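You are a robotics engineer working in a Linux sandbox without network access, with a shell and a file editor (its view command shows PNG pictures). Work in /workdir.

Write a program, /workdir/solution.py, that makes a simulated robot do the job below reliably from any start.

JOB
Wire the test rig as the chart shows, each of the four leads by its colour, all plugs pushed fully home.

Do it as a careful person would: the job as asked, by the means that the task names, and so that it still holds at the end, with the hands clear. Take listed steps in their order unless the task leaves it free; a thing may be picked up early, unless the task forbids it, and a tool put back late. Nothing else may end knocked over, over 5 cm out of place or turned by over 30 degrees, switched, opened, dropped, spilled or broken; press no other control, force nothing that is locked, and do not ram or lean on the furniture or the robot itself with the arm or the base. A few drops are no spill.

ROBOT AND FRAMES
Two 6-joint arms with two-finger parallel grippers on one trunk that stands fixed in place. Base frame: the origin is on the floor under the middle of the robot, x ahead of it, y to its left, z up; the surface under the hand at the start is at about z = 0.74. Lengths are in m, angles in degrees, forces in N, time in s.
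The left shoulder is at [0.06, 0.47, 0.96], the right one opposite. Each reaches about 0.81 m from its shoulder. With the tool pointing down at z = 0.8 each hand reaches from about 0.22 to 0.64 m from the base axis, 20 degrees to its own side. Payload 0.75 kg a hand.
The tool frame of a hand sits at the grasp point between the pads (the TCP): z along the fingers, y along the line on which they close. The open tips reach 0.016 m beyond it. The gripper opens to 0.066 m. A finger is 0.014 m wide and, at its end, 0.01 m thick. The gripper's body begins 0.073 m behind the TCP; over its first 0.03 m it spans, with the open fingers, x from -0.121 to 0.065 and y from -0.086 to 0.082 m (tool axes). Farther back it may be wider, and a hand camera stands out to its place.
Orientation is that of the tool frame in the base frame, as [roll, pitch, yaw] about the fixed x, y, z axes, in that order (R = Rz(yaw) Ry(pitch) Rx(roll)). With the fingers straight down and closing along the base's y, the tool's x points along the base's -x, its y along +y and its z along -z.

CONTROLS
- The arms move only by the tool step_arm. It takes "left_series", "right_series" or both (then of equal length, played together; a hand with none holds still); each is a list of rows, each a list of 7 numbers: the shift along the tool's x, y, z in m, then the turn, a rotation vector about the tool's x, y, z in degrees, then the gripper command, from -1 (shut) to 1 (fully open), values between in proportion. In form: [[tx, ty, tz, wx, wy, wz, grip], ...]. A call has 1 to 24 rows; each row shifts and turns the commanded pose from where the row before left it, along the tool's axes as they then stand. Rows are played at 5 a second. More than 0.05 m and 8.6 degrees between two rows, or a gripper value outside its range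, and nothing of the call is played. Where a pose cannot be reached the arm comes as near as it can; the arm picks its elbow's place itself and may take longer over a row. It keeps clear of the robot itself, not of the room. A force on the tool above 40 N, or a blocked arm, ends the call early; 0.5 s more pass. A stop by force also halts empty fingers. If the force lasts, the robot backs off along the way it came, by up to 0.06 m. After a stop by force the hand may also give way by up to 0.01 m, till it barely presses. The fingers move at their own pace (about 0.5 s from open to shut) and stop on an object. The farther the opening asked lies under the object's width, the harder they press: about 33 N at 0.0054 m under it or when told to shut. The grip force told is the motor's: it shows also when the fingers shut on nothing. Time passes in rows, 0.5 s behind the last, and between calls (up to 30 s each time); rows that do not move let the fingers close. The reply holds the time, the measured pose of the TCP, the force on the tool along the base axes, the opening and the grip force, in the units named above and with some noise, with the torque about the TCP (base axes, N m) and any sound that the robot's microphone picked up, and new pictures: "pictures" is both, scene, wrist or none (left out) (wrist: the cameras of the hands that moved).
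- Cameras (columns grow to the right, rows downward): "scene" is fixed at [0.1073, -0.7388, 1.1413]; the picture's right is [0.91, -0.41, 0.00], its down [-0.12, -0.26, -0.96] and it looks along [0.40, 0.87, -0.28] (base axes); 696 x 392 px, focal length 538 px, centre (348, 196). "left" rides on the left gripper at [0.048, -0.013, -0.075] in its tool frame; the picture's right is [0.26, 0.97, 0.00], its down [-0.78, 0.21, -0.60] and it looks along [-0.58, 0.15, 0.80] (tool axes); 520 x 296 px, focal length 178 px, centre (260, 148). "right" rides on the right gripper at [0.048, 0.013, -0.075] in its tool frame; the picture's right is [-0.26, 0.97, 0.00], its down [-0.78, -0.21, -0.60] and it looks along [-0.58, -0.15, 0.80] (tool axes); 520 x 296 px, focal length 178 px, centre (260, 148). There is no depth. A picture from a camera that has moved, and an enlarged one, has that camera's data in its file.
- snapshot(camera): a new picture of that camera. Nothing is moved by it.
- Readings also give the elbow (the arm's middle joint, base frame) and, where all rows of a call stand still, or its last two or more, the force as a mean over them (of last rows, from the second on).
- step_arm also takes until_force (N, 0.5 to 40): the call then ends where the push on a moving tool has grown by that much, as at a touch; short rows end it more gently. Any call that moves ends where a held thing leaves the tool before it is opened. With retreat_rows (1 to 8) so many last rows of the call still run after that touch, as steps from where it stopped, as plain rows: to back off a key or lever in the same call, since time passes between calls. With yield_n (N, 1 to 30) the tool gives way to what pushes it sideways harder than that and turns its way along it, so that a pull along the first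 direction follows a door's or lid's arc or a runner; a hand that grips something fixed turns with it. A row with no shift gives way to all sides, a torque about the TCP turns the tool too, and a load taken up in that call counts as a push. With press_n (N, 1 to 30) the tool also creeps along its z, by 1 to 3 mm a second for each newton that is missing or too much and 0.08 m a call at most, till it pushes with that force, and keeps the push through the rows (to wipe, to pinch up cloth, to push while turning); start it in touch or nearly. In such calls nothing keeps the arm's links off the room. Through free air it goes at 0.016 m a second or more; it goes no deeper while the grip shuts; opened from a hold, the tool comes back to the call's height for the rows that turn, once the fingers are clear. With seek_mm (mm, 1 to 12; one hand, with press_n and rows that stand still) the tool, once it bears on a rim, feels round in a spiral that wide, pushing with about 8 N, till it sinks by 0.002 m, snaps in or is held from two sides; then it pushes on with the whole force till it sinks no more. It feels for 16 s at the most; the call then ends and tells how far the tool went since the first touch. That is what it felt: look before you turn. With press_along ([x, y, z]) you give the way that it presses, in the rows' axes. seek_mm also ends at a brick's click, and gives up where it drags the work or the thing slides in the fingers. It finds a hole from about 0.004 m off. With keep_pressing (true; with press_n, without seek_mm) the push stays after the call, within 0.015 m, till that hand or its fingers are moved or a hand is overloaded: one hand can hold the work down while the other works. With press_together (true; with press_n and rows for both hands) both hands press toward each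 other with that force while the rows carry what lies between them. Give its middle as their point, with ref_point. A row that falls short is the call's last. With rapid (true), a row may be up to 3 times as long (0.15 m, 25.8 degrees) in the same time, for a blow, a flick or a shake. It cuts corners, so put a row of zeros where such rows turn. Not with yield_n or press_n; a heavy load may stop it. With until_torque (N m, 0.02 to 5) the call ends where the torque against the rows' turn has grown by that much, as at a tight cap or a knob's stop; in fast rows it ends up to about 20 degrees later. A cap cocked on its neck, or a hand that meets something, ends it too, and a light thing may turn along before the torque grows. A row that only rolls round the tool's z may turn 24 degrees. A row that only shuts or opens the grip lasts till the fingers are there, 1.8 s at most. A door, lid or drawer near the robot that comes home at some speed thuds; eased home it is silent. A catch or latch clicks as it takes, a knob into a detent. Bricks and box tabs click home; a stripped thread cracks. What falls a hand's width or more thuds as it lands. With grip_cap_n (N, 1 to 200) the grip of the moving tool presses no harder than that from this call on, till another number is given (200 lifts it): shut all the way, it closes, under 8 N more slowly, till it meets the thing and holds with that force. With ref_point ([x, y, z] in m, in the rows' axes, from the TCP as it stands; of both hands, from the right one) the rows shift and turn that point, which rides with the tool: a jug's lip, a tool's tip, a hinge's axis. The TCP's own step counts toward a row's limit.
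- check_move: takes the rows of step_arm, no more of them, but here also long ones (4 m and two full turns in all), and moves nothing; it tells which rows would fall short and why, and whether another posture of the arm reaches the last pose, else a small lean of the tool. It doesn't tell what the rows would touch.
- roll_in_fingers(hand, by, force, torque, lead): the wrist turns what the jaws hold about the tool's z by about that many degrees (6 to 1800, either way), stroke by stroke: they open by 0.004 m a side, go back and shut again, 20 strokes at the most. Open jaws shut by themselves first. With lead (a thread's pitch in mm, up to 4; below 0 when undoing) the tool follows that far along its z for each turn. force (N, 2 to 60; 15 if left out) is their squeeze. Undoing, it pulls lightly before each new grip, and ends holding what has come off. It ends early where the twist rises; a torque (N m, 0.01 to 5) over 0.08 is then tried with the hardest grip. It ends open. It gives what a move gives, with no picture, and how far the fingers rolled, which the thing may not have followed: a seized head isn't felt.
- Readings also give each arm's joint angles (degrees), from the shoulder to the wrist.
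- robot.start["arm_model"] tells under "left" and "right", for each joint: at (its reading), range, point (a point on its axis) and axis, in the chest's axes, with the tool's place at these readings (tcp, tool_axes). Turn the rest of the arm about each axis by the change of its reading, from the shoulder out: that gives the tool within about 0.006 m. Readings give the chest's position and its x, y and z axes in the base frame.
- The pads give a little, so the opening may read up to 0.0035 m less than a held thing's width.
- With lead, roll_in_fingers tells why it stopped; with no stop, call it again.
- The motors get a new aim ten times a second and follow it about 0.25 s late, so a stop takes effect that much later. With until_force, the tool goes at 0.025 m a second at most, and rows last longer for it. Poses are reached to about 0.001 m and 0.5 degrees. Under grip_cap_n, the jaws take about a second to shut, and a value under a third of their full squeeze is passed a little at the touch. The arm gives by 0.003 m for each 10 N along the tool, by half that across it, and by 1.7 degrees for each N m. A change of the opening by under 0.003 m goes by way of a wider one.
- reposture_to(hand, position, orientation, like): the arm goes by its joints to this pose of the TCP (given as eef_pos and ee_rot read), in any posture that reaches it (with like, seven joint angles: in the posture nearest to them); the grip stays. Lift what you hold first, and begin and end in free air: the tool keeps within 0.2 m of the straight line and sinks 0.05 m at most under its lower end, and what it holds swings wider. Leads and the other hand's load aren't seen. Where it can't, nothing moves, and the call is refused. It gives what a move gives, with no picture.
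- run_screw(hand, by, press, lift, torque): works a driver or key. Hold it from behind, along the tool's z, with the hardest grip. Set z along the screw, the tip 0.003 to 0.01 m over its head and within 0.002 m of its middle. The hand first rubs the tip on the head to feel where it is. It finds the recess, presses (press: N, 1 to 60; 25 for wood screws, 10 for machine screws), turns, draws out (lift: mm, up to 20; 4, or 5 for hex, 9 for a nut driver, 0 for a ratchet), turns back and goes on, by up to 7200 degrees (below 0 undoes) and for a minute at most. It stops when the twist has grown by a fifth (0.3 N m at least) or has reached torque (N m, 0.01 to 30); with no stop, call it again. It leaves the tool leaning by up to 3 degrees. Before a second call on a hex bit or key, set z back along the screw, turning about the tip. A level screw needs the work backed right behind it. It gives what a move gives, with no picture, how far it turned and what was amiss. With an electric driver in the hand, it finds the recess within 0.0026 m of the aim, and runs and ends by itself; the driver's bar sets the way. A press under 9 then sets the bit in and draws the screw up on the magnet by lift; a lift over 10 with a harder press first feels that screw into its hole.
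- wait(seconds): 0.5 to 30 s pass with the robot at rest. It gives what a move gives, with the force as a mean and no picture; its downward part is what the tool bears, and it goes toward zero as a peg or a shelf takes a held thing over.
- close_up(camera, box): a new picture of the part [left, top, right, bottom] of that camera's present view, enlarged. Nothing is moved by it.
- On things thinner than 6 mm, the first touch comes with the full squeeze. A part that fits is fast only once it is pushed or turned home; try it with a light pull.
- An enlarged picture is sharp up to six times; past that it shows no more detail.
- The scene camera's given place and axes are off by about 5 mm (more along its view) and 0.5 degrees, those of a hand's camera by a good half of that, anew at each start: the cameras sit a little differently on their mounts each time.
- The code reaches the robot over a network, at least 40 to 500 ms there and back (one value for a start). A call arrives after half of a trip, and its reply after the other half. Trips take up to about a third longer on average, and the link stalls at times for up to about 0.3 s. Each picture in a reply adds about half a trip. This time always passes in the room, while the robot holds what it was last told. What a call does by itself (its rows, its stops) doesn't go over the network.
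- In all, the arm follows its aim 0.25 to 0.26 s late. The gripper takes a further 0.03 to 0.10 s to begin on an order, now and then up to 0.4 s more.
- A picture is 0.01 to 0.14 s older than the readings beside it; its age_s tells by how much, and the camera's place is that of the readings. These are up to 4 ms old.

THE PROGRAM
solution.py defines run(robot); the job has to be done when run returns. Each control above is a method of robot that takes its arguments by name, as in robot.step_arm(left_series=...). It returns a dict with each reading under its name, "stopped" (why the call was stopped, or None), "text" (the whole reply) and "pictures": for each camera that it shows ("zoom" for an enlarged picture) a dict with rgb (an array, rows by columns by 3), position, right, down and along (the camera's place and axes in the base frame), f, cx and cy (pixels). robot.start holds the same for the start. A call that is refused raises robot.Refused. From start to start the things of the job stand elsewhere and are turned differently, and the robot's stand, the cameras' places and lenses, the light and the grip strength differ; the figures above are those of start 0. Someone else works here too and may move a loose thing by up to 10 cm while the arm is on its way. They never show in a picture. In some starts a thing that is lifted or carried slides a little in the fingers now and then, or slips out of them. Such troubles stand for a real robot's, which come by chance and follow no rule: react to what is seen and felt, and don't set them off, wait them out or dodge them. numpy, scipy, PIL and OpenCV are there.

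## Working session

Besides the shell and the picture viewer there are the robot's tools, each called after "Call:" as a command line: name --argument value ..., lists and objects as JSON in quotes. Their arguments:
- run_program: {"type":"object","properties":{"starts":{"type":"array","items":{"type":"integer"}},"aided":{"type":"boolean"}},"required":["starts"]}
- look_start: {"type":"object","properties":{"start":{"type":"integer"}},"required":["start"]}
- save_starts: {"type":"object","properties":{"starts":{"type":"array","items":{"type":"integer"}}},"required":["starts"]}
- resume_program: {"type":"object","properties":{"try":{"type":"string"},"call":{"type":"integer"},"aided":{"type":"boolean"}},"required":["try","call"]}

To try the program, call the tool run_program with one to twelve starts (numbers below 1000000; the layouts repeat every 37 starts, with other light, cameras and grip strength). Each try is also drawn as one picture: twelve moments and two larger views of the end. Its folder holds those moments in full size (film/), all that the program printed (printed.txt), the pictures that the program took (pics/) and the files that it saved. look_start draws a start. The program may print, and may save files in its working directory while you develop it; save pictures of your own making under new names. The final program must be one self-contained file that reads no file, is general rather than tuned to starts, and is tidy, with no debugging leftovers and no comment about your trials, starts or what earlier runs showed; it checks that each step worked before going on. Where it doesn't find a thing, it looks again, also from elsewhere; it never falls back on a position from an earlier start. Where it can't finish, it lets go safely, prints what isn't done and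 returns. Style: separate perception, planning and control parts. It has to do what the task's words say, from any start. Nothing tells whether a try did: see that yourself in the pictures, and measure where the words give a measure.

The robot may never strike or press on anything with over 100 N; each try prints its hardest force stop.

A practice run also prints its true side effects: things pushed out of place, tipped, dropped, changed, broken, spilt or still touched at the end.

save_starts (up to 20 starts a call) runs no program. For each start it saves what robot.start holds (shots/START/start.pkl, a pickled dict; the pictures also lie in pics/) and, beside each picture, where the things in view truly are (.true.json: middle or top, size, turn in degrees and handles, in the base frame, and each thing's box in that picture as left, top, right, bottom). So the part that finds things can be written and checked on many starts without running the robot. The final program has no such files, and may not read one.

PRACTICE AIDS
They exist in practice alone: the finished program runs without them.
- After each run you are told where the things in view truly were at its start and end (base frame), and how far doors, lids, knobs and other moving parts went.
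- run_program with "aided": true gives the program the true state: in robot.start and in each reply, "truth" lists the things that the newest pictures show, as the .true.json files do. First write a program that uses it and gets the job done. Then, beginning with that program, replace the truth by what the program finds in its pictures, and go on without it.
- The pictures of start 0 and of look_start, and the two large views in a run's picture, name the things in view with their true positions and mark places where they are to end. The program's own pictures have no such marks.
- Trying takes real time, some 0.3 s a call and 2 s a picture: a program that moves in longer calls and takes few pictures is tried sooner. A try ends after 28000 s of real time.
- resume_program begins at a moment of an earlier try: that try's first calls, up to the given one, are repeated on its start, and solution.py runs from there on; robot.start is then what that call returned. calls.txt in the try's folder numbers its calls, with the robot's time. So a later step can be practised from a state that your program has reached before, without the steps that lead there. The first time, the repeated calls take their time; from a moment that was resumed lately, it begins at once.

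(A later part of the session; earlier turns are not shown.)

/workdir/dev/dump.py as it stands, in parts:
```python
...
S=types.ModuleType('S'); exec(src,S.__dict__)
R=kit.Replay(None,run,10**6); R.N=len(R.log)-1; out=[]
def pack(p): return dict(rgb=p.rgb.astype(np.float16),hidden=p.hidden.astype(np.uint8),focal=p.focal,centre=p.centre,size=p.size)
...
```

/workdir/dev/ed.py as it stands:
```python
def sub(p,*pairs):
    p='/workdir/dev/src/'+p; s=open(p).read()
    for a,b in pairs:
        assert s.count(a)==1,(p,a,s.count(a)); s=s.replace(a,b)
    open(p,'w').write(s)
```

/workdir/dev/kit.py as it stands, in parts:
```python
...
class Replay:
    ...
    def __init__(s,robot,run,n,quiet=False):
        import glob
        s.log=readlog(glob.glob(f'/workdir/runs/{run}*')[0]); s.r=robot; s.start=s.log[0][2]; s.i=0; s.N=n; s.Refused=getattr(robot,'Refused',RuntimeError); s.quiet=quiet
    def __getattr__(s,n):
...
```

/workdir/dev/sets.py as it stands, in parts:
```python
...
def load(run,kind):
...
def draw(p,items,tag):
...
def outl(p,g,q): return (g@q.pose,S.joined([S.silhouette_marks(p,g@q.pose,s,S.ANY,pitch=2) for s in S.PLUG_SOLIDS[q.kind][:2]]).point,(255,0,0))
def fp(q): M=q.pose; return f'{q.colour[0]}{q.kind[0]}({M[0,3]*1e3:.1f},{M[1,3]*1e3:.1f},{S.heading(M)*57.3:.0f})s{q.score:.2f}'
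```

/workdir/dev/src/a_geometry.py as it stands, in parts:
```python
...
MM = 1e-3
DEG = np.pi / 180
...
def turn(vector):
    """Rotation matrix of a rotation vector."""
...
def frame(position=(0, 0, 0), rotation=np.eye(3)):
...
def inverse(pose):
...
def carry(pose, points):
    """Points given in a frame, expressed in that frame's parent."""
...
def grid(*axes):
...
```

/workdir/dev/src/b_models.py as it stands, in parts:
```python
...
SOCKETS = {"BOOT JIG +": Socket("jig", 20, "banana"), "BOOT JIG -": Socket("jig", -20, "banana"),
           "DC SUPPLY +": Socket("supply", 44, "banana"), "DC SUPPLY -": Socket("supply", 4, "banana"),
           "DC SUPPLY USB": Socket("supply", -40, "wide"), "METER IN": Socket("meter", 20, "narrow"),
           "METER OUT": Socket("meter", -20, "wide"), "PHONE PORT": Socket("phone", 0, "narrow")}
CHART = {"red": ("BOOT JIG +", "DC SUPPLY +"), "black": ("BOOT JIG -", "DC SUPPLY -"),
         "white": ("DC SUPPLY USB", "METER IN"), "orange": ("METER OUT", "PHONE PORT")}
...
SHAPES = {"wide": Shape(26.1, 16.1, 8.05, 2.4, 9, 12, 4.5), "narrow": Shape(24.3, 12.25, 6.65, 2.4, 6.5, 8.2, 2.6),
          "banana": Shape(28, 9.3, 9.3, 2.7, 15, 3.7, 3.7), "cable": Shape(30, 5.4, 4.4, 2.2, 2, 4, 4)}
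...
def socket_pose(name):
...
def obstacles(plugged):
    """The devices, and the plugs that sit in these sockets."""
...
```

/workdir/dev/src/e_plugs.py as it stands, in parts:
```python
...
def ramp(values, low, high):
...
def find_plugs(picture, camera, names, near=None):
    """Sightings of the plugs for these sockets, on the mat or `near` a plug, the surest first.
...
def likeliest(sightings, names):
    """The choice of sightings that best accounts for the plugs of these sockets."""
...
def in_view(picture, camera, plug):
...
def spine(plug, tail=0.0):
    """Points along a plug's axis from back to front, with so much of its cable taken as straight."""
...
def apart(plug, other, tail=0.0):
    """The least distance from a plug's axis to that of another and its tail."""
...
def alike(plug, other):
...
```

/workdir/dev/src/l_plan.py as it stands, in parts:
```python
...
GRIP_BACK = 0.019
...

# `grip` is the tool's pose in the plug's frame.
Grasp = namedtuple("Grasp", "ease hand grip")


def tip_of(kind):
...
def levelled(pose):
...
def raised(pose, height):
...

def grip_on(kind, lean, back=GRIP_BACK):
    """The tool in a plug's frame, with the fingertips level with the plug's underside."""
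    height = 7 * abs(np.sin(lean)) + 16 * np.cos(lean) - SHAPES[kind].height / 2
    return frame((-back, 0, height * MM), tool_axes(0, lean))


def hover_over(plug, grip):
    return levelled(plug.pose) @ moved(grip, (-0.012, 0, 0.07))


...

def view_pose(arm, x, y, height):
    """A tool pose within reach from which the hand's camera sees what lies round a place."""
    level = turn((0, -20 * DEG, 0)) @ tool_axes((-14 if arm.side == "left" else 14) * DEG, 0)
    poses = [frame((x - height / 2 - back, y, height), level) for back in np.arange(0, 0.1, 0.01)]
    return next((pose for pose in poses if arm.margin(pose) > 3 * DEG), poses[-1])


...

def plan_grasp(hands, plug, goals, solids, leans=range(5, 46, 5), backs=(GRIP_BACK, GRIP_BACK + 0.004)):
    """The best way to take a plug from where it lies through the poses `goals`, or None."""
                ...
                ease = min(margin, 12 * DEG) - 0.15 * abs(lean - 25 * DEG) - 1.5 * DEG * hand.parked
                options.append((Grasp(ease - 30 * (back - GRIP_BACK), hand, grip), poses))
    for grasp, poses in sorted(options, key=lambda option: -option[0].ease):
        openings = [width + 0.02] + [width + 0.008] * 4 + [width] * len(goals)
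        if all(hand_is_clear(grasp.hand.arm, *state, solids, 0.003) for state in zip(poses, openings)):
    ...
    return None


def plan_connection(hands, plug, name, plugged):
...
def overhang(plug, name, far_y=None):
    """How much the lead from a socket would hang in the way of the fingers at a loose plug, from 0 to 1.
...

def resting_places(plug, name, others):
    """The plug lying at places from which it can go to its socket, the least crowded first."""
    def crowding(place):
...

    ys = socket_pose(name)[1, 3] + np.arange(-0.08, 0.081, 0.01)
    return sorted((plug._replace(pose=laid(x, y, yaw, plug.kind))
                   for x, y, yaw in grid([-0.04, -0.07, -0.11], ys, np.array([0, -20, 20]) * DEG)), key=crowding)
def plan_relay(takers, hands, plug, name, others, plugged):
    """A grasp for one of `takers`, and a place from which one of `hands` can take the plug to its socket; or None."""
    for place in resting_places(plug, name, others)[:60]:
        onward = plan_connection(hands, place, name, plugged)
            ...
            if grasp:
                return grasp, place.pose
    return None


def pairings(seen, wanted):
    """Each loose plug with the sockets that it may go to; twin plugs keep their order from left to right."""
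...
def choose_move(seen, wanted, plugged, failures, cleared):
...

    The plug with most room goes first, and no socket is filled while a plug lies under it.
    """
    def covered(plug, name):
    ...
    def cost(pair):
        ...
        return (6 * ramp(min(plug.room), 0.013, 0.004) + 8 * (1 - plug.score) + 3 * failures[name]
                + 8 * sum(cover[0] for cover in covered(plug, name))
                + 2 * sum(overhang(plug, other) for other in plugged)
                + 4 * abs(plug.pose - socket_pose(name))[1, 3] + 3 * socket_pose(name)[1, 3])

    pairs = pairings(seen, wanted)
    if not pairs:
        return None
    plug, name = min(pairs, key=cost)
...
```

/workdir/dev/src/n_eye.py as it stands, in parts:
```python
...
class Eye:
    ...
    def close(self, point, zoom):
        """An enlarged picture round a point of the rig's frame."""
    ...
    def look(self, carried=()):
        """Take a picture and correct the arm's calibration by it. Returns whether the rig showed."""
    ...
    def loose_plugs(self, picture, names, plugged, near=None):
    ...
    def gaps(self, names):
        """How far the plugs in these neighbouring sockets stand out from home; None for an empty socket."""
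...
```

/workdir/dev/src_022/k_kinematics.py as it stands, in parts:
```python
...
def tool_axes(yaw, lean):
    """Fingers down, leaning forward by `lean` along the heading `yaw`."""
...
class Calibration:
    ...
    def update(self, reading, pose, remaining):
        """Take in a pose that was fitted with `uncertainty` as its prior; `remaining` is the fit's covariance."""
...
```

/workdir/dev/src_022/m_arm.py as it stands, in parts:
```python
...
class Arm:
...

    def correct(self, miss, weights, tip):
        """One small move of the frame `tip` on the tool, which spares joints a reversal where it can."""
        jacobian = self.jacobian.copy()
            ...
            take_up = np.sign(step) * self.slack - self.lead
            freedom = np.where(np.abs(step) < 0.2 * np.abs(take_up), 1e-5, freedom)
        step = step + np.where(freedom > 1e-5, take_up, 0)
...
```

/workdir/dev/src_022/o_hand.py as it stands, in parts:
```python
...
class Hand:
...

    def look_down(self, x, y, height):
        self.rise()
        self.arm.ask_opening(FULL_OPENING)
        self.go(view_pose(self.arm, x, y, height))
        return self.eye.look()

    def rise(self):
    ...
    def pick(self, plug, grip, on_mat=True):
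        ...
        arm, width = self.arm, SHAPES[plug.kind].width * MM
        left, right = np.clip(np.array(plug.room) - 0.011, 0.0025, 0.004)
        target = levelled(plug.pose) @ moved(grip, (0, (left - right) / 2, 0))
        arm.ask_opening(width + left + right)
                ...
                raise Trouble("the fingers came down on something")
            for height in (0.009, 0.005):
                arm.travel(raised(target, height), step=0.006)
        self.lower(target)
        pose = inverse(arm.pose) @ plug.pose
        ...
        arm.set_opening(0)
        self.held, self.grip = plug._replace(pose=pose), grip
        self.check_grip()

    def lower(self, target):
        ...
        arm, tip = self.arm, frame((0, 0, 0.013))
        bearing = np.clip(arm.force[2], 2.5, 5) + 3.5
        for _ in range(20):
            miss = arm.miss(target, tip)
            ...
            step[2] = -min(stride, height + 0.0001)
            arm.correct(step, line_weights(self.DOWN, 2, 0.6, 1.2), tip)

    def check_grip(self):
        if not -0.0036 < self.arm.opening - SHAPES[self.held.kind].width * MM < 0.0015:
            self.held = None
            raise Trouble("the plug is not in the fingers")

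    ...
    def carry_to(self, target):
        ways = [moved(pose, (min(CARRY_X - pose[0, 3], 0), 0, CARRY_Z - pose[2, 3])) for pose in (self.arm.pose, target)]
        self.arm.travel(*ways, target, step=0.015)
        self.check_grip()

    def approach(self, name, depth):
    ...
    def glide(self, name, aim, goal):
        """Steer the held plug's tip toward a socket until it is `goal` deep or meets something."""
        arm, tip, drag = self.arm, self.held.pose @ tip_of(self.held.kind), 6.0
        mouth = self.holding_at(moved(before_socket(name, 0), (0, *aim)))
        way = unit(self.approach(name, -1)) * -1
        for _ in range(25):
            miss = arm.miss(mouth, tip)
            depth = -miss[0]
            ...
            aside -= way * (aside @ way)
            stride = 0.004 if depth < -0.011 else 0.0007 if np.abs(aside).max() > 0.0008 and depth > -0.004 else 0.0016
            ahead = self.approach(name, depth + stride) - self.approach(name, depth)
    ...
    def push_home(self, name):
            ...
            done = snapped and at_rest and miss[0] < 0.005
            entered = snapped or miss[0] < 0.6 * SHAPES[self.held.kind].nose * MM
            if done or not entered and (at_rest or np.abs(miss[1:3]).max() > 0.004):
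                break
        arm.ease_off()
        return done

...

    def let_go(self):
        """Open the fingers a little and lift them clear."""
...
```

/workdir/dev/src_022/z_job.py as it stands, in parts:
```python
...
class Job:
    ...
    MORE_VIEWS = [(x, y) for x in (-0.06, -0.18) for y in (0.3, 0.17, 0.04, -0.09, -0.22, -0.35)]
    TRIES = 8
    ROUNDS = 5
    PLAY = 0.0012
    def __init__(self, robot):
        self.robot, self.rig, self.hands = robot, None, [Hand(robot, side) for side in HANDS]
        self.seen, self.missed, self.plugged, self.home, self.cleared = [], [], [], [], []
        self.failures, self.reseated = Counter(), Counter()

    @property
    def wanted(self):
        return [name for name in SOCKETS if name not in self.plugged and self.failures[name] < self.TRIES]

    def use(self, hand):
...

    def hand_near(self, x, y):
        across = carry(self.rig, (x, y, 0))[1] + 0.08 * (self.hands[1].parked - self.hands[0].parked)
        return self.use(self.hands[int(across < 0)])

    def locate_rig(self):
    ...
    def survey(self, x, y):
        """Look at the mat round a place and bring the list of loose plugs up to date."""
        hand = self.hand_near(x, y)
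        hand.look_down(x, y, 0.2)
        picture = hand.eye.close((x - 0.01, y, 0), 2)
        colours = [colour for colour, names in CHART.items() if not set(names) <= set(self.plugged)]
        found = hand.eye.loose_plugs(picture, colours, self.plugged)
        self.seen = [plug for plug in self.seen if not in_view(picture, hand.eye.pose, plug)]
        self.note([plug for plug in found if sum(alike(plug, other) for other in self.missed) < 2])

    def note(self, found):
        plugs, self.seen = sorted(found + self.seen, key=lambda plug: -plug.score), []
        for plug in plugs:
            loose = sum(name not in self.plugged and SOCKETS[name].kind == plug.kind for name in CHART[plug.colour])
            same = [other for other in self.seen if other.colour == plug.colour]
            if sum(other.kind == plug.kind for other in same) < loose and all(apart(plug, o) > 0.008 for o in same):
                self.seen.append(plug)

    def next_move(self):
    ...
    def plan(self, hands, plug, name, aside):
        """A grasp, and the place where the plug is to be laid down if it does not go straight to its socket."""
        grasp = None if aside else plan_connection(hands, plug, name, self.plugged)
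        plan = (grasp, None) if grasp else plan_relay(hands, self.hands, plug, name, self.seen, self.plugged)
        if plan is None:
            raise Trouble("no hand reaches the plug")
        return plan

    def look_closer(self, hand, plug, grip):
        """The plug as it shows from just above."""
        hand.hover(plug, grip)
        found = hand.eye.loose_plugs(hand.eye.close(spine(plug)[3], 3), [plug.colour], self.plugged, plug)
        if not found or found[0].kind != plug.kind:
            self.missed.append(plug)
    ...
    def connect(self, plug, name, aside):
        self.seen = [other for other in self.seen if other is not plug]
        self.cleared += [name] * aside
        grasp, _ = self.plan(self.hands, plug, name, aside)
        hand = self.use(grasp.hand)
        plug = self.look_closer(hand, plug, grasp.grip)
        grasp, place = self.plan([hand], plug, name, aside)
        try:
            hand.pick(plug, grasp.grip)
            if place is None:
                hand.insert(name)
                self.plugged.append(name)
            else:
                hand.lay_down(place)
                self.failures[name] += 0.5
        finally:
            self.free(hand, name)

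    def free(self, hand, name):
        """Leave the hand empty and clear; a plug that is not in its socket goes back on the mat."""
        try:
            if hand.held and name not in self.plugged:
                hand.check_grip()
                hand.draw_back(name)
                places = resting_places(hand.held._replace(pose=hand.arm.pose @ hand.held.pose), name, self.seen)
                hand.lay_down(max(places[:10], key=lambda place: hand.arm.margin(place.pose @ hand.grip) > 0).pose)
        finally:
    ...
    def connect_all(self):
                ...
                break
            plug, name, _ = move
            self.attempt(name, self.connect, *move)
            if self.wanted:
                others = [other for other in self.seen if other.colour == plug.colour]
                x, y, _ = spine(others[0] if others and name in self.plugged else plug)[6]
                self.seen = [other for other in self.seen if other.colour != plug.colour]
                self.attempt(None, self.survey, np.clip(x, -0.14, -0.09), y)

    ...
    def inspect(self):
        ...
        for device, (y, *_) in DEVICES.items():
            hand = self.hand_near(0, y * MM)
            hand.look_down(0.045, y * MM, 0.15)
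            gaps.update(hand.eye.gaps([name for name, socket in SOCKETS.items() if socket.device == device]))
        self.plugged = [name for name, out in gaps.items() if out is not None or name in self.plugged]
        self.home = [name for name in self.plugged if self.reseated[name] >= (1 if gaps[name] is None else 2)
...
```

```bash
cd /workdir; ps aux | grep dump | head; cat > /tmp/e2.py <<'E'
import sys; sys.path.insert(0,'/workdir/dev')
from ed import sub
sub('l_plan.py',
('''# `grip` is the tool's pose in the plug's frame.
Grasp = namedtuple("Grasp", "ease hand grip")
''','''# `handle` is the plug or the piece of cable that is gripped and `grip` the tool's pose in its
# frame. With a `place` it is laid down there, and not taken to a socket.
Grasp = namedtuple("Grasp", "ease hand handle grip place", defaults=(None,))
View = namedtuple("View", "ease hand pose")
'''),
('''def hover_over(plug, grip):''','''def side_gaps(plug):
    """How far the open fingers are to stand from a plug's left and right side."""
    return np.clip(np.array(plug.room) - 0.011, 0.0025, 0.008 if plug.kind == "cable" else 0.004)


def hover_over(plug, grip):'''),
('''def view_pose(arm, x, y, height):
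    """A tool pose within reach from which the hand's camera sees what lies round a place."""
    level = turn((0, -20 * DEG, 0)) @ tool_axes((-14 if arm.side == "left" else 14) * DEG, 0)
    poses = [frame((x - height / 2 - back, y, height), level) for back in np.arange(0, 0.1, 0.01)]
    return next((pose for pose in poses if arm.margin(pose) > 3 * DEG), poses[-1])
''','''def plan_view(hands, x, y, height):
    """A hand, and a tool pose well within its reach from which its camera sees what lies round a place."""
    views = []
    for hand, back in product(hands, np.arange(0, 0.1, 0.01)):
        level = turn((0, -20 * DEG, 0)) @ tool_axes((-14 if hand.side == "left" else 14) * DEG, 0)
        pose = frame((x - height / 2 - back, y, height), level)
        views.append(View(min(hand.arm.margin(pose), 11 * DEG) - 2 * back - 2 * DEG * hand.parked, hand, pose))
    return max(views, key=lambda view: view.ease)
'''),
('''Grasp(ease - 30 * (back - GRIP_BACK), hand, grip), poses))''','''Grasp(ease - 30 * (back - GRIP_BACK), hand, plug, grip), poses))'''),
('''[width + 0.008] * 4''','''[width + 2 * side_gaps(plug).max()] * 4'''),
('''def resting_places(plug, name, others):
    """The plug lying at places from which it can go to its socket, the least crowded first."""''','''def resting_places(plug, name, others, near_y):
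    """The plug lying at places in front of the devices, the best for the way to its socket first."""'''),
('''    ys = socket_pose(name)[1, 3] + np.arange(-0.08, 0.081, 0.01)
''','''    ys = near_y + np.arange(-0.08, 0.081, 0.01)
'''),
('''    """A grasp for one of `takers`, and a place from which one of `hands` can take the plug to its socket; or None."""
    for place in resting_places(plug, name, others)[:60]:''','''    """A grasp for one of `takers` that lays a plug where one of `hands` can take it to its socket; or None."""
    for place in resting_places(plug, name, others, socket_pose(name)[1, 3])[:60]:'''),
('''                return grasp, place.pose
    return None
''','''                return grasp._replace(place=place.pose)
    return None


def plan_drag(hands, plug, name, others, plugged):
    """A grasp on a plug's cable that pulls the plug into the open; or None."""
    def awkwardness(piece):
        return (4 * ramp(min(piece.room), 0.018, 0.004) + 2 * sum(overhang(piece, other) for other in plugged)
                + 20 * abs(apart(piece, plug) - 0.015))

    places = [place for place in resting_places(plug, name, others, plug.pose[1, 3])
              if place.pose[0, 3] < -0.06 and np.linalg.norm((place.pose - plug.pose)[:2, 3]) > 0.04]
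    for piece in sorted(plug.cable, key=awkwardness)[:12]:
        for place in places[:8]:
            goal = place.pose @ inverse(levelled(plug.pose)) @ piece.pose
            grasp = plan_grasp(hands, piece, [goal, raised(goal, 0.04)], obstacles(plugged), range(-5, 36, 10), [GRIP_BACK])
            if grasp:
                return grasp._replace(place=goal)
    return None
'''),
('''    The plug with most room goes first, and no socket is filled while a plug lies under it.
''','''    Plugs with room and leads that lie on top go first, and no socket is filled while a plug lies under it.
'''),
('''                + 8 * sum(cover[0] for cover in covered(plug, name))
''','''                + 8 * sum(cover[0] for cover in covered(plug, name)) + 5 * (plug.colour in pinned)
'''),
('''    pairs = pairings(seen, wanted)
''','''    pairs = pairings(seen, wanted)
    pinned = {plug.colour for plug, other in product(seen, seen) if other.colour in plug.under - {plug.colour}}
'''))
sub('m_arm.py',
('''    def correct(self, miss, weights, tip):
        """One small move of the frame `tip` on the tool, which spares joints a reversal where it can."""''','''    def correct(self, miss, weights, tip, least=0.2):
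        """One small move of the frame `tip` on the tool. No joint reverses for under `least` times its slack."""'''),
('''np.abs(step) < 0.2 * np.abs(take_up)''','''np.abs(step) < least * np.abs(take_up)'''))
sub('o_hand.py',
('''    def look_down(self, x, y, height):
        self.rise()
        self.arm.ask_opening(FULL_OPENING)
        self.go(view_pose(self.arm, x, y, height))
''','''    def look_from(self, pose):
        self.rise()
        self.arm.ask_opening(FULL_OPENING)
        self.go(pose)
'''),
('''        left, right = np.clip(np.array(plug.room) - 0.011, 0.0025, 0.004)
''','''        left, right = side_gaps(plug)
'''),
('''            for height in (0.009, 0.005):
                arm.travel(raised(target, height), step=0.006)
''','''            arm.travel(raised(target, 0.006), step=0.006)
'''),
('''        self.held, self.grip = plug._replace(pose=pose), grip
        self.check_grip()
''','''        self.check_grip(plug.kind)
        self.held, self.grip = plug._replace(pose=pose), grip
'''),
('''        bearing = np.clip(arm.force[2], 2.5, 5) + 3.5
''','''        bearing, before = np.clip(arm.force[2], 2.5, 5) + 3.5, np.inf
'''),
('''            arm.correct(step, line_weights(self.DOWN, 2, 0.6, 1.2), tip)

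    def check_grip(self):
        if not -0.0036 < self.arm.opening - SHAPES[self.held.kind].width * MM < 0.0015:
            self.held = None
            raise''','''            arm.correct(step, line_weights(self.DOWN, 2, 0.6, 1.2), tip, 0.2 if height < before - 0.0002 else 0.05)
            before = height

    def check_grip(self, kind):
        if not -0.0036 < self.arm.opening - SHAPES[kind].width * MM < 0.0015:
            raise'''),
('''        self.check_grip()
        if not self.eye.look(''','''        self.check_grip(self.held.kind)
        if not self.eye.look('''),
('''        self.arm.travel(*ways, target, step=0.015)
        self.check_grip()
''','''        self.arm.travel(*ways, target, step=0.015)
'''),
('''        """Steer the held plug's tip toward a socket until it is `goal` deep or meets something."""
        arm, tip, drag = self.arm, self.held.pose @ tip_of(self.held.kind), 6.0
''','''        """Steer the held plug's tip toward a socket until it is `goal` deep or meets something.

        Once the tip may touch, the steering to the sides is limited, lest it lever the plug out again.
        """
        arm, tip, drag, steered = self.arm, self.held.pose @ tip_of(self.held.kind), 6.0, np.zeros(3)
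'''),
('''            stride = 0.004 if depth < -0.011''','''            if depth > -0.001:
                aside *= np.linalg.norm(steered + aside) < 0.005
                steered += aside
            stride = 0.004 if depth < -0.011'''),
('''            entered = snapped or miss[0] < 0.6 * SHAPES[self.held.kind].nose * MM
            if done or not entered and (at_rest or np.abs(miss[1:3]).max() > 0.004):
                break
''','''            entered = snapped or miss[0] < 0.6 * SHAPES[self.held.kind].nose * MM
            astray = np.abs(miss[1:3]).max() > (0.006 if entered else 0.004) or arm.reply["stopped"]
            if done or at_rest and not entered or astray and not snapped:
                break
'''),
('''    def let_go(self):''','''    def drag(self, pose):
        """Pull the held piece of cable to a place, low over the mat."""
        self.held = None
        self.arm.travel(raised(self.arm.pose, 0.012), raised(pose @ self.grip, 0.012), step=0.008)
        self.lower(raised(pose @ self.grip, 0.003))

    def let_go(self):'''))
sub('z_job.py',
('    TRIES = 8\n','    TRIES = 10\n'),
('''        self.seen, self.missed, self.plugged, self.home, self.cleared = [], [], [], [], []
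        self.failures, self.reseated = Counter(), Counter()

    @property
    def wanted(self):
        return [name for name in SOCKETS if name not in self.plugged and self.failures[name] < self.TRIES]
''','''        self.sightings, self.missed, self.plugged, self.home, self.cleared = [], [], [], [], []
        self.failures, self.reaches, self.reseated = Counter(), Counter(), Counter()

    @property
    def empty(self):
        return [name for name in SOCKETS if name not in self.plugged]

    @property
    def wanted(self):
        return [name for name in self.empty if self.failures[name] < self.TRIES]

    @property
    def seen(self):
        return likeliest(self.sightings, self.empty)
'''),
('''    def hand_near(self, x, y):
        across = carry(self.rig, (x, y, 0))[1] + 0.08 * (self.hands[1].parked - self.hands[0].parked)
        return self.use(self.hands[int(across < 0)])
''','''    def look_down(self, x, y, height):
        """Bring a hand's camera over a place."""
        view = plan_view(self.hands, x, y, height)
        self.use(view.hand).look_from(view.pose)
        return view.hand.eye
'''),
('''        hand = self.hand_near(x, y)
        hand.look_down(x, y, 0.2)
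        picture = hand.eye.close((x - 0.01, y, 0), 2)
        colours = [colour for colour, names in CHART.items() if not set(names) <= set(self.plugged)]
        found = hand.eye.loose_plugs(picture, colours, self.plugged)
        self.seen = [plug for plug in self.seen if not in_view(picture, hand.eye.pose, plug)]
        self.note([plug for plug in found if sum(alike(plug, other) for other in self.missed) < 2])

    def note(self, found):
        plugs, self.seen = sorted(found + self.seen, key=lambda plug: -plug.score), []
        for plug in plugs:
            loose = sum(name not in self.plugged and SOCKETS[name].kind == plug.kind for name in CHART[plug.colour])
            same = [other for other in self.seen if other.colour == plug.colour]
            if sum(other.kind == plug.kind for other in same) < loose and all(apart(plug, o) > 0.008 for o in same):
                self.seen.append(plug)
''','''        eye = self.look_down(x, y, 0.2)
        picture = eye.close((x - 0.01, y, 0), 2)
        found = eye.loose_plugs(picture, self.empty, self.plugged)
        self.sightings = ([plug for plug in self.sightings if not in_view(picture, eye.pose, plug)]
                          + [plug for plug in found if sum(alike(plug, other) for other in self.missed) < 2])
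'''),
('''        """A grasp, and the place where the plug is to be laid down if it does not go straight to its socket."""
        grasp = None if aside else plan_connection(hands, plug, name, self.plugged)
        plan = (grasp, None) if grasp else plan_relay(hands, self.hands, plug, name, self.seen, self.plugged)
        if plan is None:
            raise Trouble("no hand reaches the plug")
        return plan

    def look_closer(self, hand, plug, grip):
        """The plug as it shows from just above."""
        hand.hover(plug, grip)
        found = hand.eye.loose_plugs(hand.eye.close(spine(plug)[3], 3), [plug.colour], self.plugged, plug)
''','''        """A grasp that takes a plug to its socket, or else to a better place, by its cable if need be."""
        others = [other for other in self.seen if other.colour != plug.colour or apart(other, plug) > 0.008]
        snagged = self.reaches[name] % 3 == 0
        grasp = (snagged and plan_drag(hands, plug, name, others, self.plugged)
                 or not aside and plan_connection(hands, plug, name, self.plugged)
                 or plan_relay(hands, self.hands, plug, name, others, self.plugged)
                 or plan_drag(hands, plug, name, others, self.plugged))
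        if not grasp:
            raise Trouble("no hand reaches the plug")
        return grasp

    def look_closer(self, eye, plug):
        """The plug as it shows from just above."""
        names = [name for name in CHART[plug.colour] if name in self.empty]
        found = eye.loose_plugs(eye.close(spine(plug)[3], 3), names, self.plugged, plug)
'''),
('''        self.seen = [other for other in self.seen if other is not plug]
        self.cleared += [name] * aside
        grasp, _ = self.plan(self.hands, plug, name, aside)
        hand = self.use(grasp.hand)
        plug = self.look_closer(hand, plug, grasp.grip)
        grasp, place = self.plan([hand], plug, name, aside)
        try:
            hand.pick(plug, grasp.grip)
            if place is None:
                hand.insert(name)
                self.plugged.append(name)
            else:
                hand.lay_down(place)
                self.failures[name] += 0.5
''','''        self.cleared += [name] * aside
        self.reaches[name] += 1
        grasp = self.plan(self.hands, plug, name, aside)
        hand = self.use(grasp.hand)
        hand.hover(grasp.handle, grasp.grip)
        if grasp.handle is plug:
            grasp = self.plan([hand], self.look_closer(hand.eye, plug), name, aside)
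        try:
            hand.pick(grasp.handle, grasp.grip)
            self.reaches[name] = 0
            if grasp.place is None:
                hand.insert(name)
                self.plugged.append(name)
            else:
                (hand.drag if grasp.handle.kind == "cable" else hand.lay_down)(grasp.place)
                self.failures[name] += 0.5
'''),
('''            if hand.held and name not in self.plugged:
                hand.check_grip()
                hand.draw_back(name)
                places = resting_places(hand.held._replace(pose=hand.arm.pose @ hand.held.pose), name, self.seen)
''','''            if hand.held and name not in self.plugged and hand.arm.opening > 0.002:
                hand.draw_back(name)
                plug = hand.held._replace(pose=hand.arm.pose @ hand.held.pose)
                others = [other for other in self.seen if other.colour != plug.colour]
                places = resting_places(plug, name, others, socket_pose(name)[1, 3])
'''),
('''                others = [other for other in self.seen if other.colour == plug.colour]
                x, y, _ = spine(others[0] if others and name in self.plugged else plug)[6]
                self.seen = [other for other in self.seen if other.colour != plug.colour]
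''','''                x, y, _ = spine(twins[0] if twins and name in self.plugged else plug)[6]
                self.sightings = [other for other in self.sightings if other.colour != plug.colour]
'''),
('''            plug, name, _ = move
''','''            plug, name, _ = move
            twins = [other for other in self.seen if other.colour == plug.colour and other is not plug]
'''),
('''            hand = self.hand_near(0, y * MM)
            hand.look_down(0.045, y * MM, 0.15)
            gaps.update(hand.eye.gaps([name for name, socket in SOCKETS.items() if socket.device == device]))
''','''            names = [name for name, socket in SOCKETS.items() if socket.device == device]
            gaps.update(self.look_down(0.045, y * MM, 0.15).gaps(names))
'''))
E
python /tmp/e2.py; python dev/mk.py; ls dev/sets
```

```text
agent     5725  0.0  0.0   3528  2404 ?        S    11:35   0:00 xargs -P2 -n1 python dev/dump.py
agent     5990  0.0  0.0   4320  2640 ?        S    11:42   0:00 grep dump
018_start0.pkl
018_start2.pkl
022_start17.pkl
022_start2.pkl
022_start24.pkl
022_start32.pkl
022_start9.pkl
```

```bash
cd /workdir; cat > /tmp/e3.py <<'E'
import sys; sys.path.insert(0,'/workdir/dev')
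from ed import sub
sub('l_plan.py',(" in plug.under - {plug.colour}}"," in plug.under}"),
('''    for place in resting_places(plug, name, others, socket_pose(name)[1, 3])[:60]:
        onward = plan_connection(hands, place, name, plugged)
        if onward and onward.ease > 0:
            grasp = plan_grasp(takers, plug, [place.pose, raised(place.pose, 0.04)], obstacles(plugged),
                               range(-15, 46, 10), (GRIP_BACK, GRIP_BACK + 0.004, GRIP_BACK + 0.009))
            if grasp:
''','''    def grasp_through(*goals):
        return plan_grasp(takers, plug, goals, obstacles(plugged), range(-15, 46, 10), (0, 0.004, 0.009))

    for place in resting_places(plug, name, others, socket_pose(name)[1, 3])[:60] if grasp_through() else []:
        onward = plan_connection(hands, place, name, plugged)
        if onward and onward.ease > 0:
            grasp = grasp_through(place.pose, raised(place.pose, 0.04))
            if grasp:
'''),
('leans=range(5, 46, 5), backs=(GRIP_BACK, GRIP_BACK + 0.004)):','leans=range(5, 46, 5), backs=(0, 0.004)):'),
('''def grip_on(kind, lean, back=GRIP_BACK):''','''def grip_on(kind, lean, back):'''),
('''    return frame((-back, 0, height * MM)''','''    return frame((-GRIP_BACK - back, 0, height * MM)'''),
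('30 * (back - GRIP_BACK)','30 * back'),
('range(-5, 36, 10), [GRIP_BACK])','range(-5, 36, 10), [0])'))
E
python /tmp/e3.py; cat > dev/t15.py <<'E'
import sys; sys.path.insert(0,'/workdir/dev')
from sets import *
import time
ims=[]
for run in sys.argv[2:]:
    n=0
    for c,p,a,r in load(run,'find_plugs'):
        if a[2] is not None: continue
        n+=1
        if n>int(sys.argv[1]): break
        C=a[0]; names=[x for col in a[1] for x in S.CHART[col]]; t=time.time()
        f=S.find_plugs(p,C,names); k=S.likeliest(f,names); g=S.inverse(C)
        print(run,c,f'{time.time()-t:.1f}s',' '.join(('*' if any(q is x for x in k) else '')+fp(q)+f'[{len(q.cable)}{"".join(u[0] for u in q.under)}]' for q in f))
        items=[outl(p,g,q) for q in k]+[(g@x.pose,np.array([[-.015,0,0]]),(255,0,255) if min(x.room)>.012 else (0,0,0)) for q in k for x in q.cable]
        ims.append(draw(p,items,f'{run} c{c}'))
grid(ims,3,'/workdir/view/g.png')
E
ls dev/sets; python dev/t15.py 4 022_start17 022_start2 022_start9 022_start24 022_start32
```

```text
018_start0.pkl
018_start2.pkl
022_start12.pkl
022_start17.pkl
022_start2.pkl
022_start24.pkl
022_start32.pkl
022_start9.pkl
022_start17 4 1.6s *rb(-135.2,58.3,-1)s1.00[4] *bb(-58.4,95.0,18)s1.00[24] *rb(-135.8,-6.4,-0)s0.88[0] *bb(-101.1,15.8,-160)s0.63[1]
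022_start17 7 2.0s *bb(-58.3,97.4,17)s1.00[26] *rb(-137.5,-2.2,-2)s1.00[5] *rb(-135.7,63.1,-1)s1.00[6] *bb(-40.0,35.4,17)s1.00[28] *ww(-64.6,-97.7,24)s0.88[23] wn(-65.0,-101.3,18)s0.64[23]
022_start17 11 2.0s *wn(-37.3,-154.5,23)s1.00[28] *ow(-32.1,-263.6,16)s0.99[29] *on(-14.5,-325.1,16)s0.99[30] *ww(-63.2,-95.2,23)s0.76[21]
022_start17 53 1.3s *bb(-58.8,96.7,17)s1.00[30] *bb(-41.1,35.5,22)s1.00[30] *rb(-134.0,-5.3,-23)s1.00[30]
022_start2 4 2.0s *bb(-66.6,-26.7,5)s0.83[6] *bb(-71.6,37.8,6)s0.81[18] *rb(-76.6,66.3,7)s0.76[18] *rb(-71.0,0.5,2)s0.71[13]
022_start2 7 2.6s *bb(-73.2,40.5,4)s1.00[19] *bb(-69.1,-24.8,3)s1.00[19] *rb(-73.2,69.2,3)s0.99[19] *ww(-76.4,-98.6,-8)s0.98[18] *wn(-83.8,-164.1,-9)s0.97[17] *rb(-68.5,4.5,3)s0.97[19] wn(-74.1,-101.1,-11)s0.62[19]
022_start2 11 4.0s *on(-16.9,-291.8,19)s0.98[30] *wn(-83.4,-161.9,-6)s0.97[15] *ow(-38.8,-231.9,19)s0.97[30] *ww(-77.9,-96.5,-7)s0.97[14] wn(-75.7,-92.9,-0)s0.64[15] ww(-81.9,-165.4,-11)s0.62[15]
022_start2 60 3.1s *ow(-39.1,-231.1,5)s0.98[21] *wn(-85.6,-159.3,-7)s0.97[11] *ww(-77.0,-95.5,-8)s0.97[12] wn(-74.9,-91.7,-1)s0.67[13]
022_start9 4 1.6s *rb(-58.6,219.1,29)s0.97[23] *rb(-27.3,164.0,31)s0.97[30] *bb(-102.7,12.1,27)s0.92[5]
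022_start9 7 2.1s *bb(-102.4,14.7,26)s1.00[14] *bb(-71.8,-39.3,24)s1.00[21] *ww(-91.9,-173.7,-26)s0.98[17] *rb(-26.4,165.7,30)s0.95[30] *wn(-116.6,-179.1,-3)s0.92[10]
022_start9 11 3.1s *bb(-73.4,-38.7,24)s0.98[19] *on(-36.4,-352.5,-21)s0.97[27] *wn(-117.3,-176.0,-2)s0.94[8] *ow(-12.6,-292.7,-20)s0.88[30] wn(-91.3,-169.1,-20)s0.82[16] *ww(-89.8,-169.8,-19)s0.81[16]
022_start9 62 2.9s *bb(-103.3,14.7,26)s1.00[18] *on(-37.3,-352.8,-22)s0.96[30] *ww(-62.7,-177.5,-69)s0.96[30] wn(-59.7,-174.9,-64)s0.87[30] *ow(-13.0,-293.3,-22)s0.85[30]
022_start24 4 2.0s *bb(-66.6,-26.7,5)s0.83[6] *bb(-71.6,37.8,6)s0.81[18] *rb(-76.6,66.3,7)s0.76[18] *rb(-71.0,0.5,2)s0.71[13]
022_start24 7 2.7s *bb(-73.2,40.5,4)s1.00[19] *bb(-69.1,-24.8,3)s1.00[19] *rb(-73.2,69.2,3)s0.99[19] *ww(-76.4,-98.6,-8)s0.98[18] *wn(-83.8,-164.1,-9)s0.97[17] *rb(-68.5,4.5,3)s0.97[19] wn(-74.1,-101.1,-11)s0.62[19]
022_start24 11 4.1s *on(-16.9,-291.8,19)s0.98[30] *wn(-83.4,-161.9,-6)s0.97[15] *ow(-38.8,-231.9,19)s0.97[30] *ww(-77.9,-96.5,-7)s0.97[14] wn(-75.7,-92.9,-0)s0.64[15] ww(-81.9,-165.4,-11)s0.62[15]
022_start24 60 2.7s *ow(-39.1,-231.1,5)s0.98[21] *wn(-85.6,-159.3,-7)s0.97[11] *ww(-77.0,-95.5,-8)s0.97[12] wn(-74.9,-91.7,-1)s0.67[13]
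022_start32 4 1.2s *rb(-126.8,157.7,15)s1.00[9] *rb(-110.0,95.4,16)s0.99[12] *bb(-80.0,5.6,13)s0.93[11]
022_start32 7 1.8s *bb(-81.2,9.0,12)s1.00[17] *bb(-58.5,-48.0,8)s1.00[22] *rb(-109.3,99.6,14)s1.00[11] *ww(-114.1,-116.5,13)s0.89[11] *wn(-75.6,-163.3,10)s0.81[16] wn(-112.5,-119.1,8)s0.71[12] *ow(-73.2,-241.4,33)s0.66[0]
022_start32 10 3.2s *on(-41.6,-295.2,30)s1.00[27] *bb(-58.8,-46.9,7)s1.00[18] *ow(-73.3,-239.8,29)s0.98[24] *wn(-76.2,-158.6,14)s0.97[21] *ww(-114.1,-113.1,13)s0.91[12] wn(-112.1,-113.8,11)s0.66[13] ow(-38.6,-296.5,24)s0.63[27]
022_start32 51 2.0s *rb(-127.1,168.2,47)s0.95[30]
```

View /workdir/view/g.png

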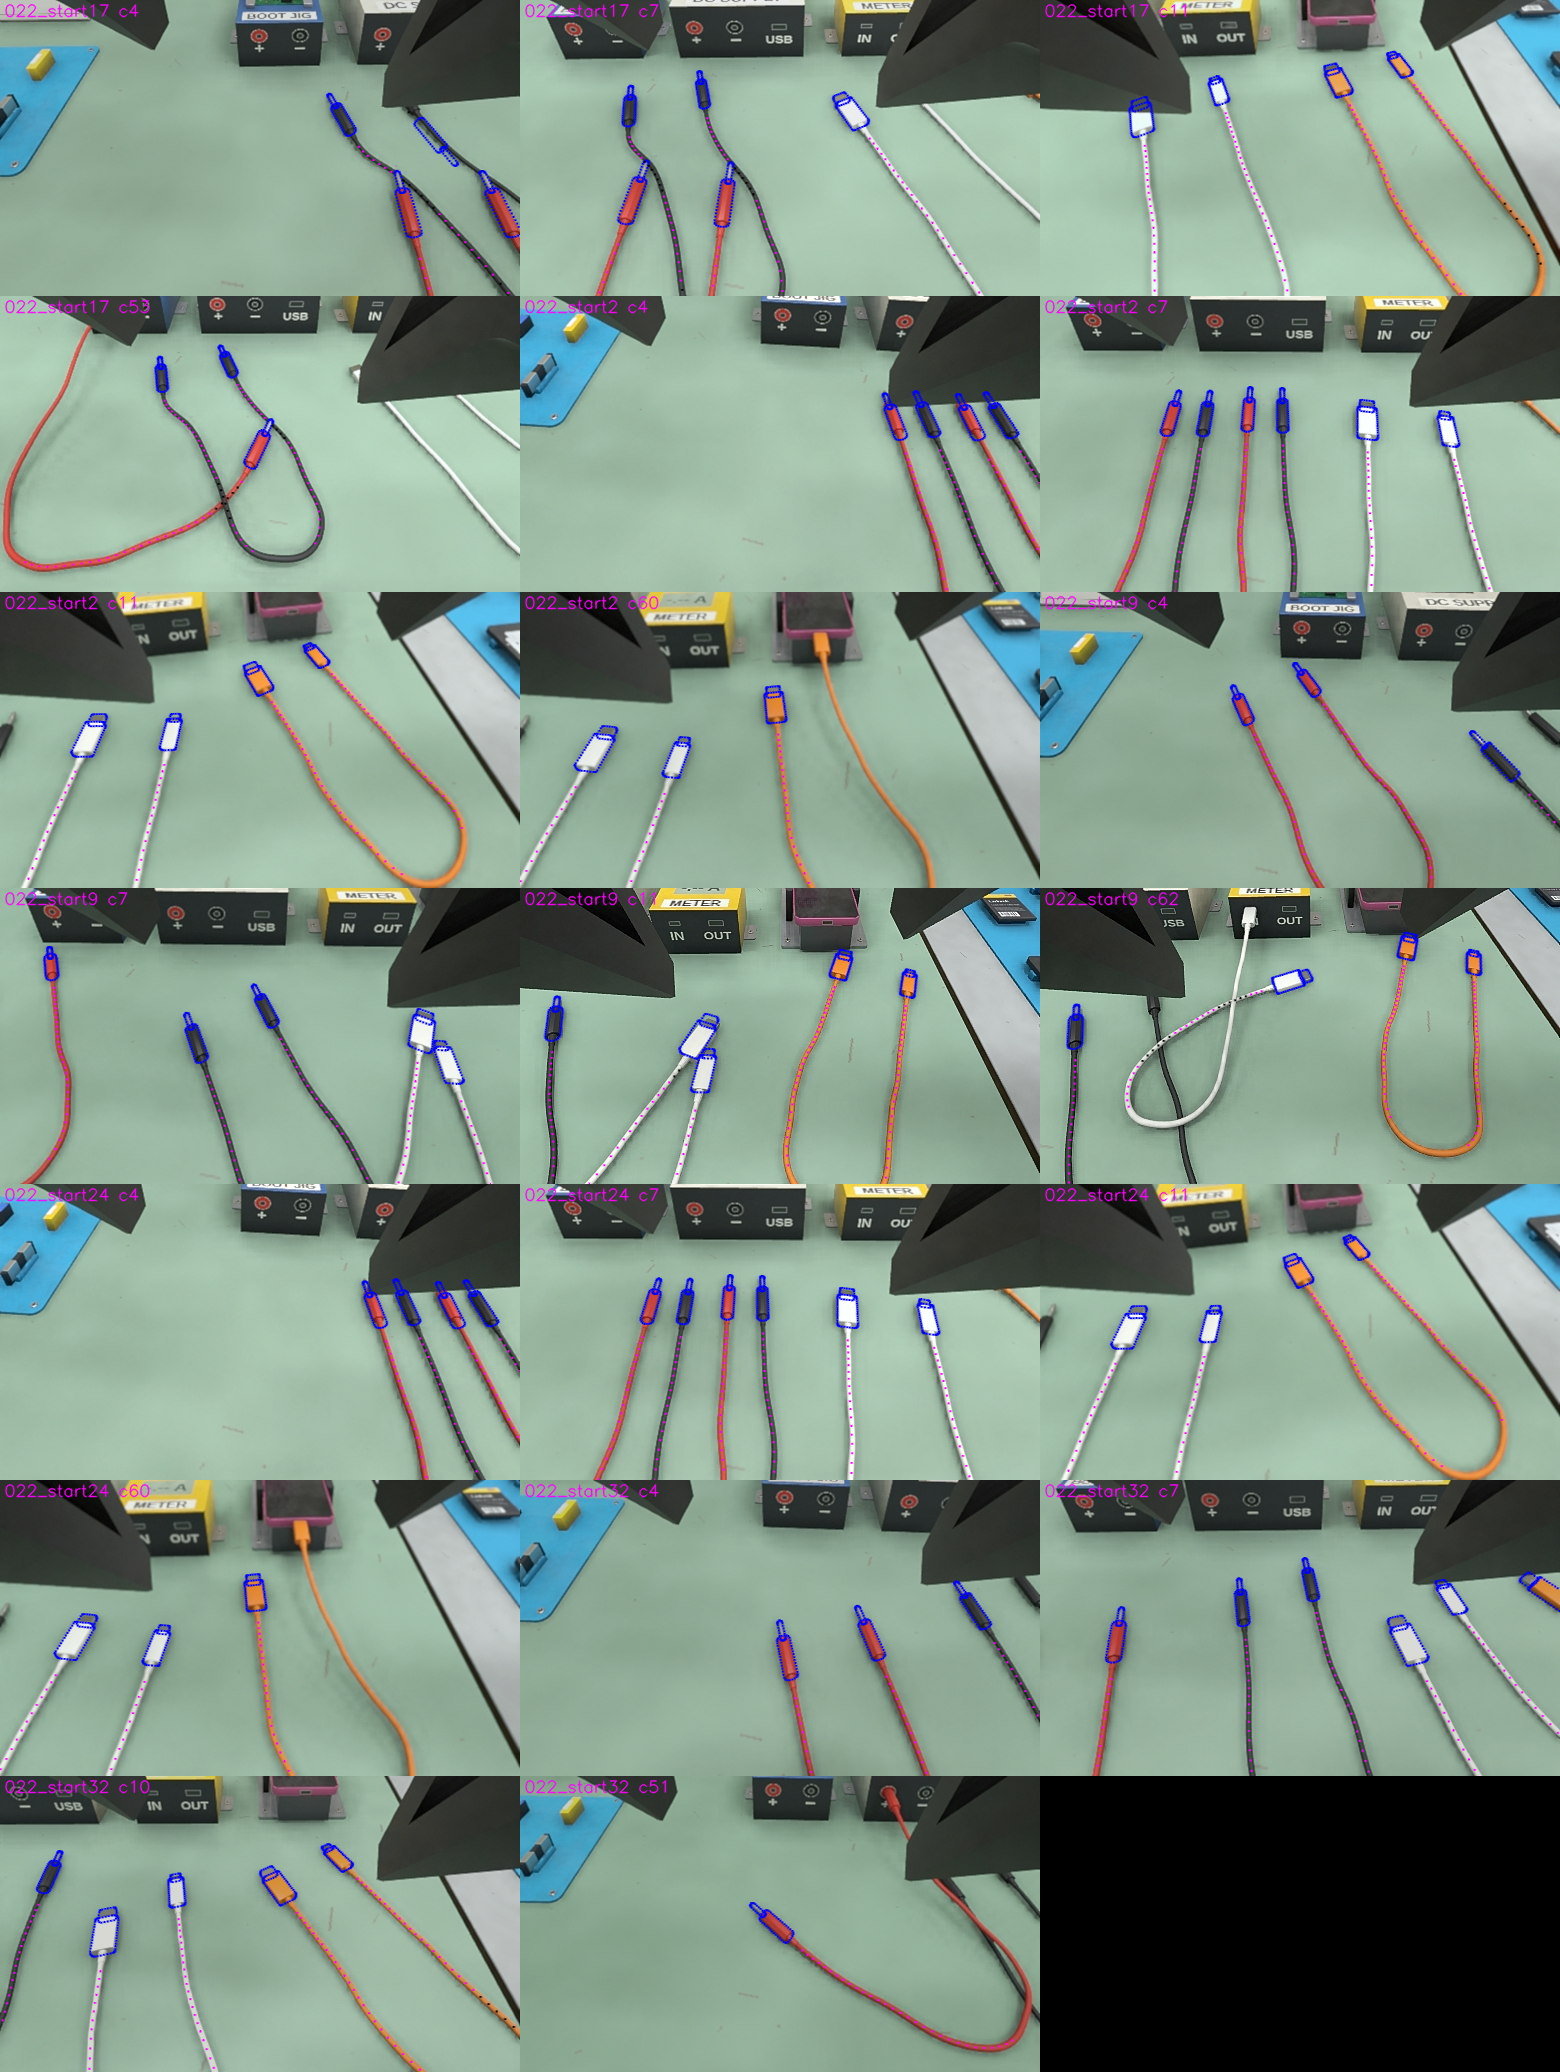

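```bash
cd /workdir; pkill -f xargs; pkill -f dump.py; sed -i "s/glob.glob(f'\/workdir\/runs\/{run}\*')\[0\]/sorted(glob.glob(f'\/workdir\/runs\/{run}*'))[0]/" dev/kit.py; sed -i 's/R.N=len(R.log)-1;/R.N=min(len(R.log)-1,int(sys.argv[2]) if len(sys.argv)>2 else 10**6);/' dev/dump.py; time python dev/dump.py 022_start7 290; python dev/t15.py 12 022_start7
```

```text
METER IN: no hand reaches the plug
DC SUPPLY USB: no hand reaches the plug
16
022_start7 4 0.7s *bb(-29.4,109.7,-8)s1.00[27] *bb(-38.6,45.9,-9)s1.00[25] *rb(-41.9,181.6,-23)s0.98[26] *rb(-16.9,240.4,-23)s0.97[30]
022_start7 7 0.8s *on(-152.4,-197.9,-23)s1.00[3] *bb(-28.9,111.2,-10)s1.00[19] *bb(-38.3,47.6,-10)s0.99[26] *ww(-19.3,-118.8,9)s0.90[30] *ow(-127.0,-136.8,-23)s0.87[9] wn(-16.4,-117.3,11)s0.81[30] *rb(-38.6,182.6,-24)s0.66[0]
022_start7 10 1.1s *on(-152.3,-192.8,-23)s1.00[4] *ww(-20.2,-114.7,12)s0.98[30] *ow(-127.2,-133.0,-24)s0.85[10] *wn(-9.2,-178.6,12)s0.75[30] on(-127.9,-135.9,-29)s0.62[11]
022_start7 58 1.2s *ow(-115.7,-118.6,50)s1.00[30] wn(-26.0,-122.4,43)s0.90[30] *ww(-29.4,-122.0,45)s0.81[30] *wn(-11.8,-176.4,50)s0.69[30o]
022_start7 104 0.5s *bb(-28.9,112.4,4)s1.00[24] *rb(-16.5,240.3,-23)s0.99[18] *rb(-41.8,181.9,-23)s0.98[23]
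022_start7 148 0.4s *rb(-42.0,181.5,-23)s0.98[23] *rb(-16.4,240.1,-23)s0.98[18]
022_start7 190 0.4s *rb(-16.1,247.3,31)s0.97[30]
022_start7 235 0.4s 
022_start7 285 1.1s wn(-26.1,-123.3,40)s0.88[14] *ww(-29.3,-123.7,41)s0.82[14] *wn(-12.8,-176.4,51)s0.70[30o]
022_start7 288 1.0s *ww(-29.5,-123.7,41)s0.84[13] wn(-26.9,-122.9,40)s0.76[14] *wn(-10.5,-179.3,41)s0.76[30o]
real	1m22.685s
user	1m25.329s
sys	0m0.625s
```

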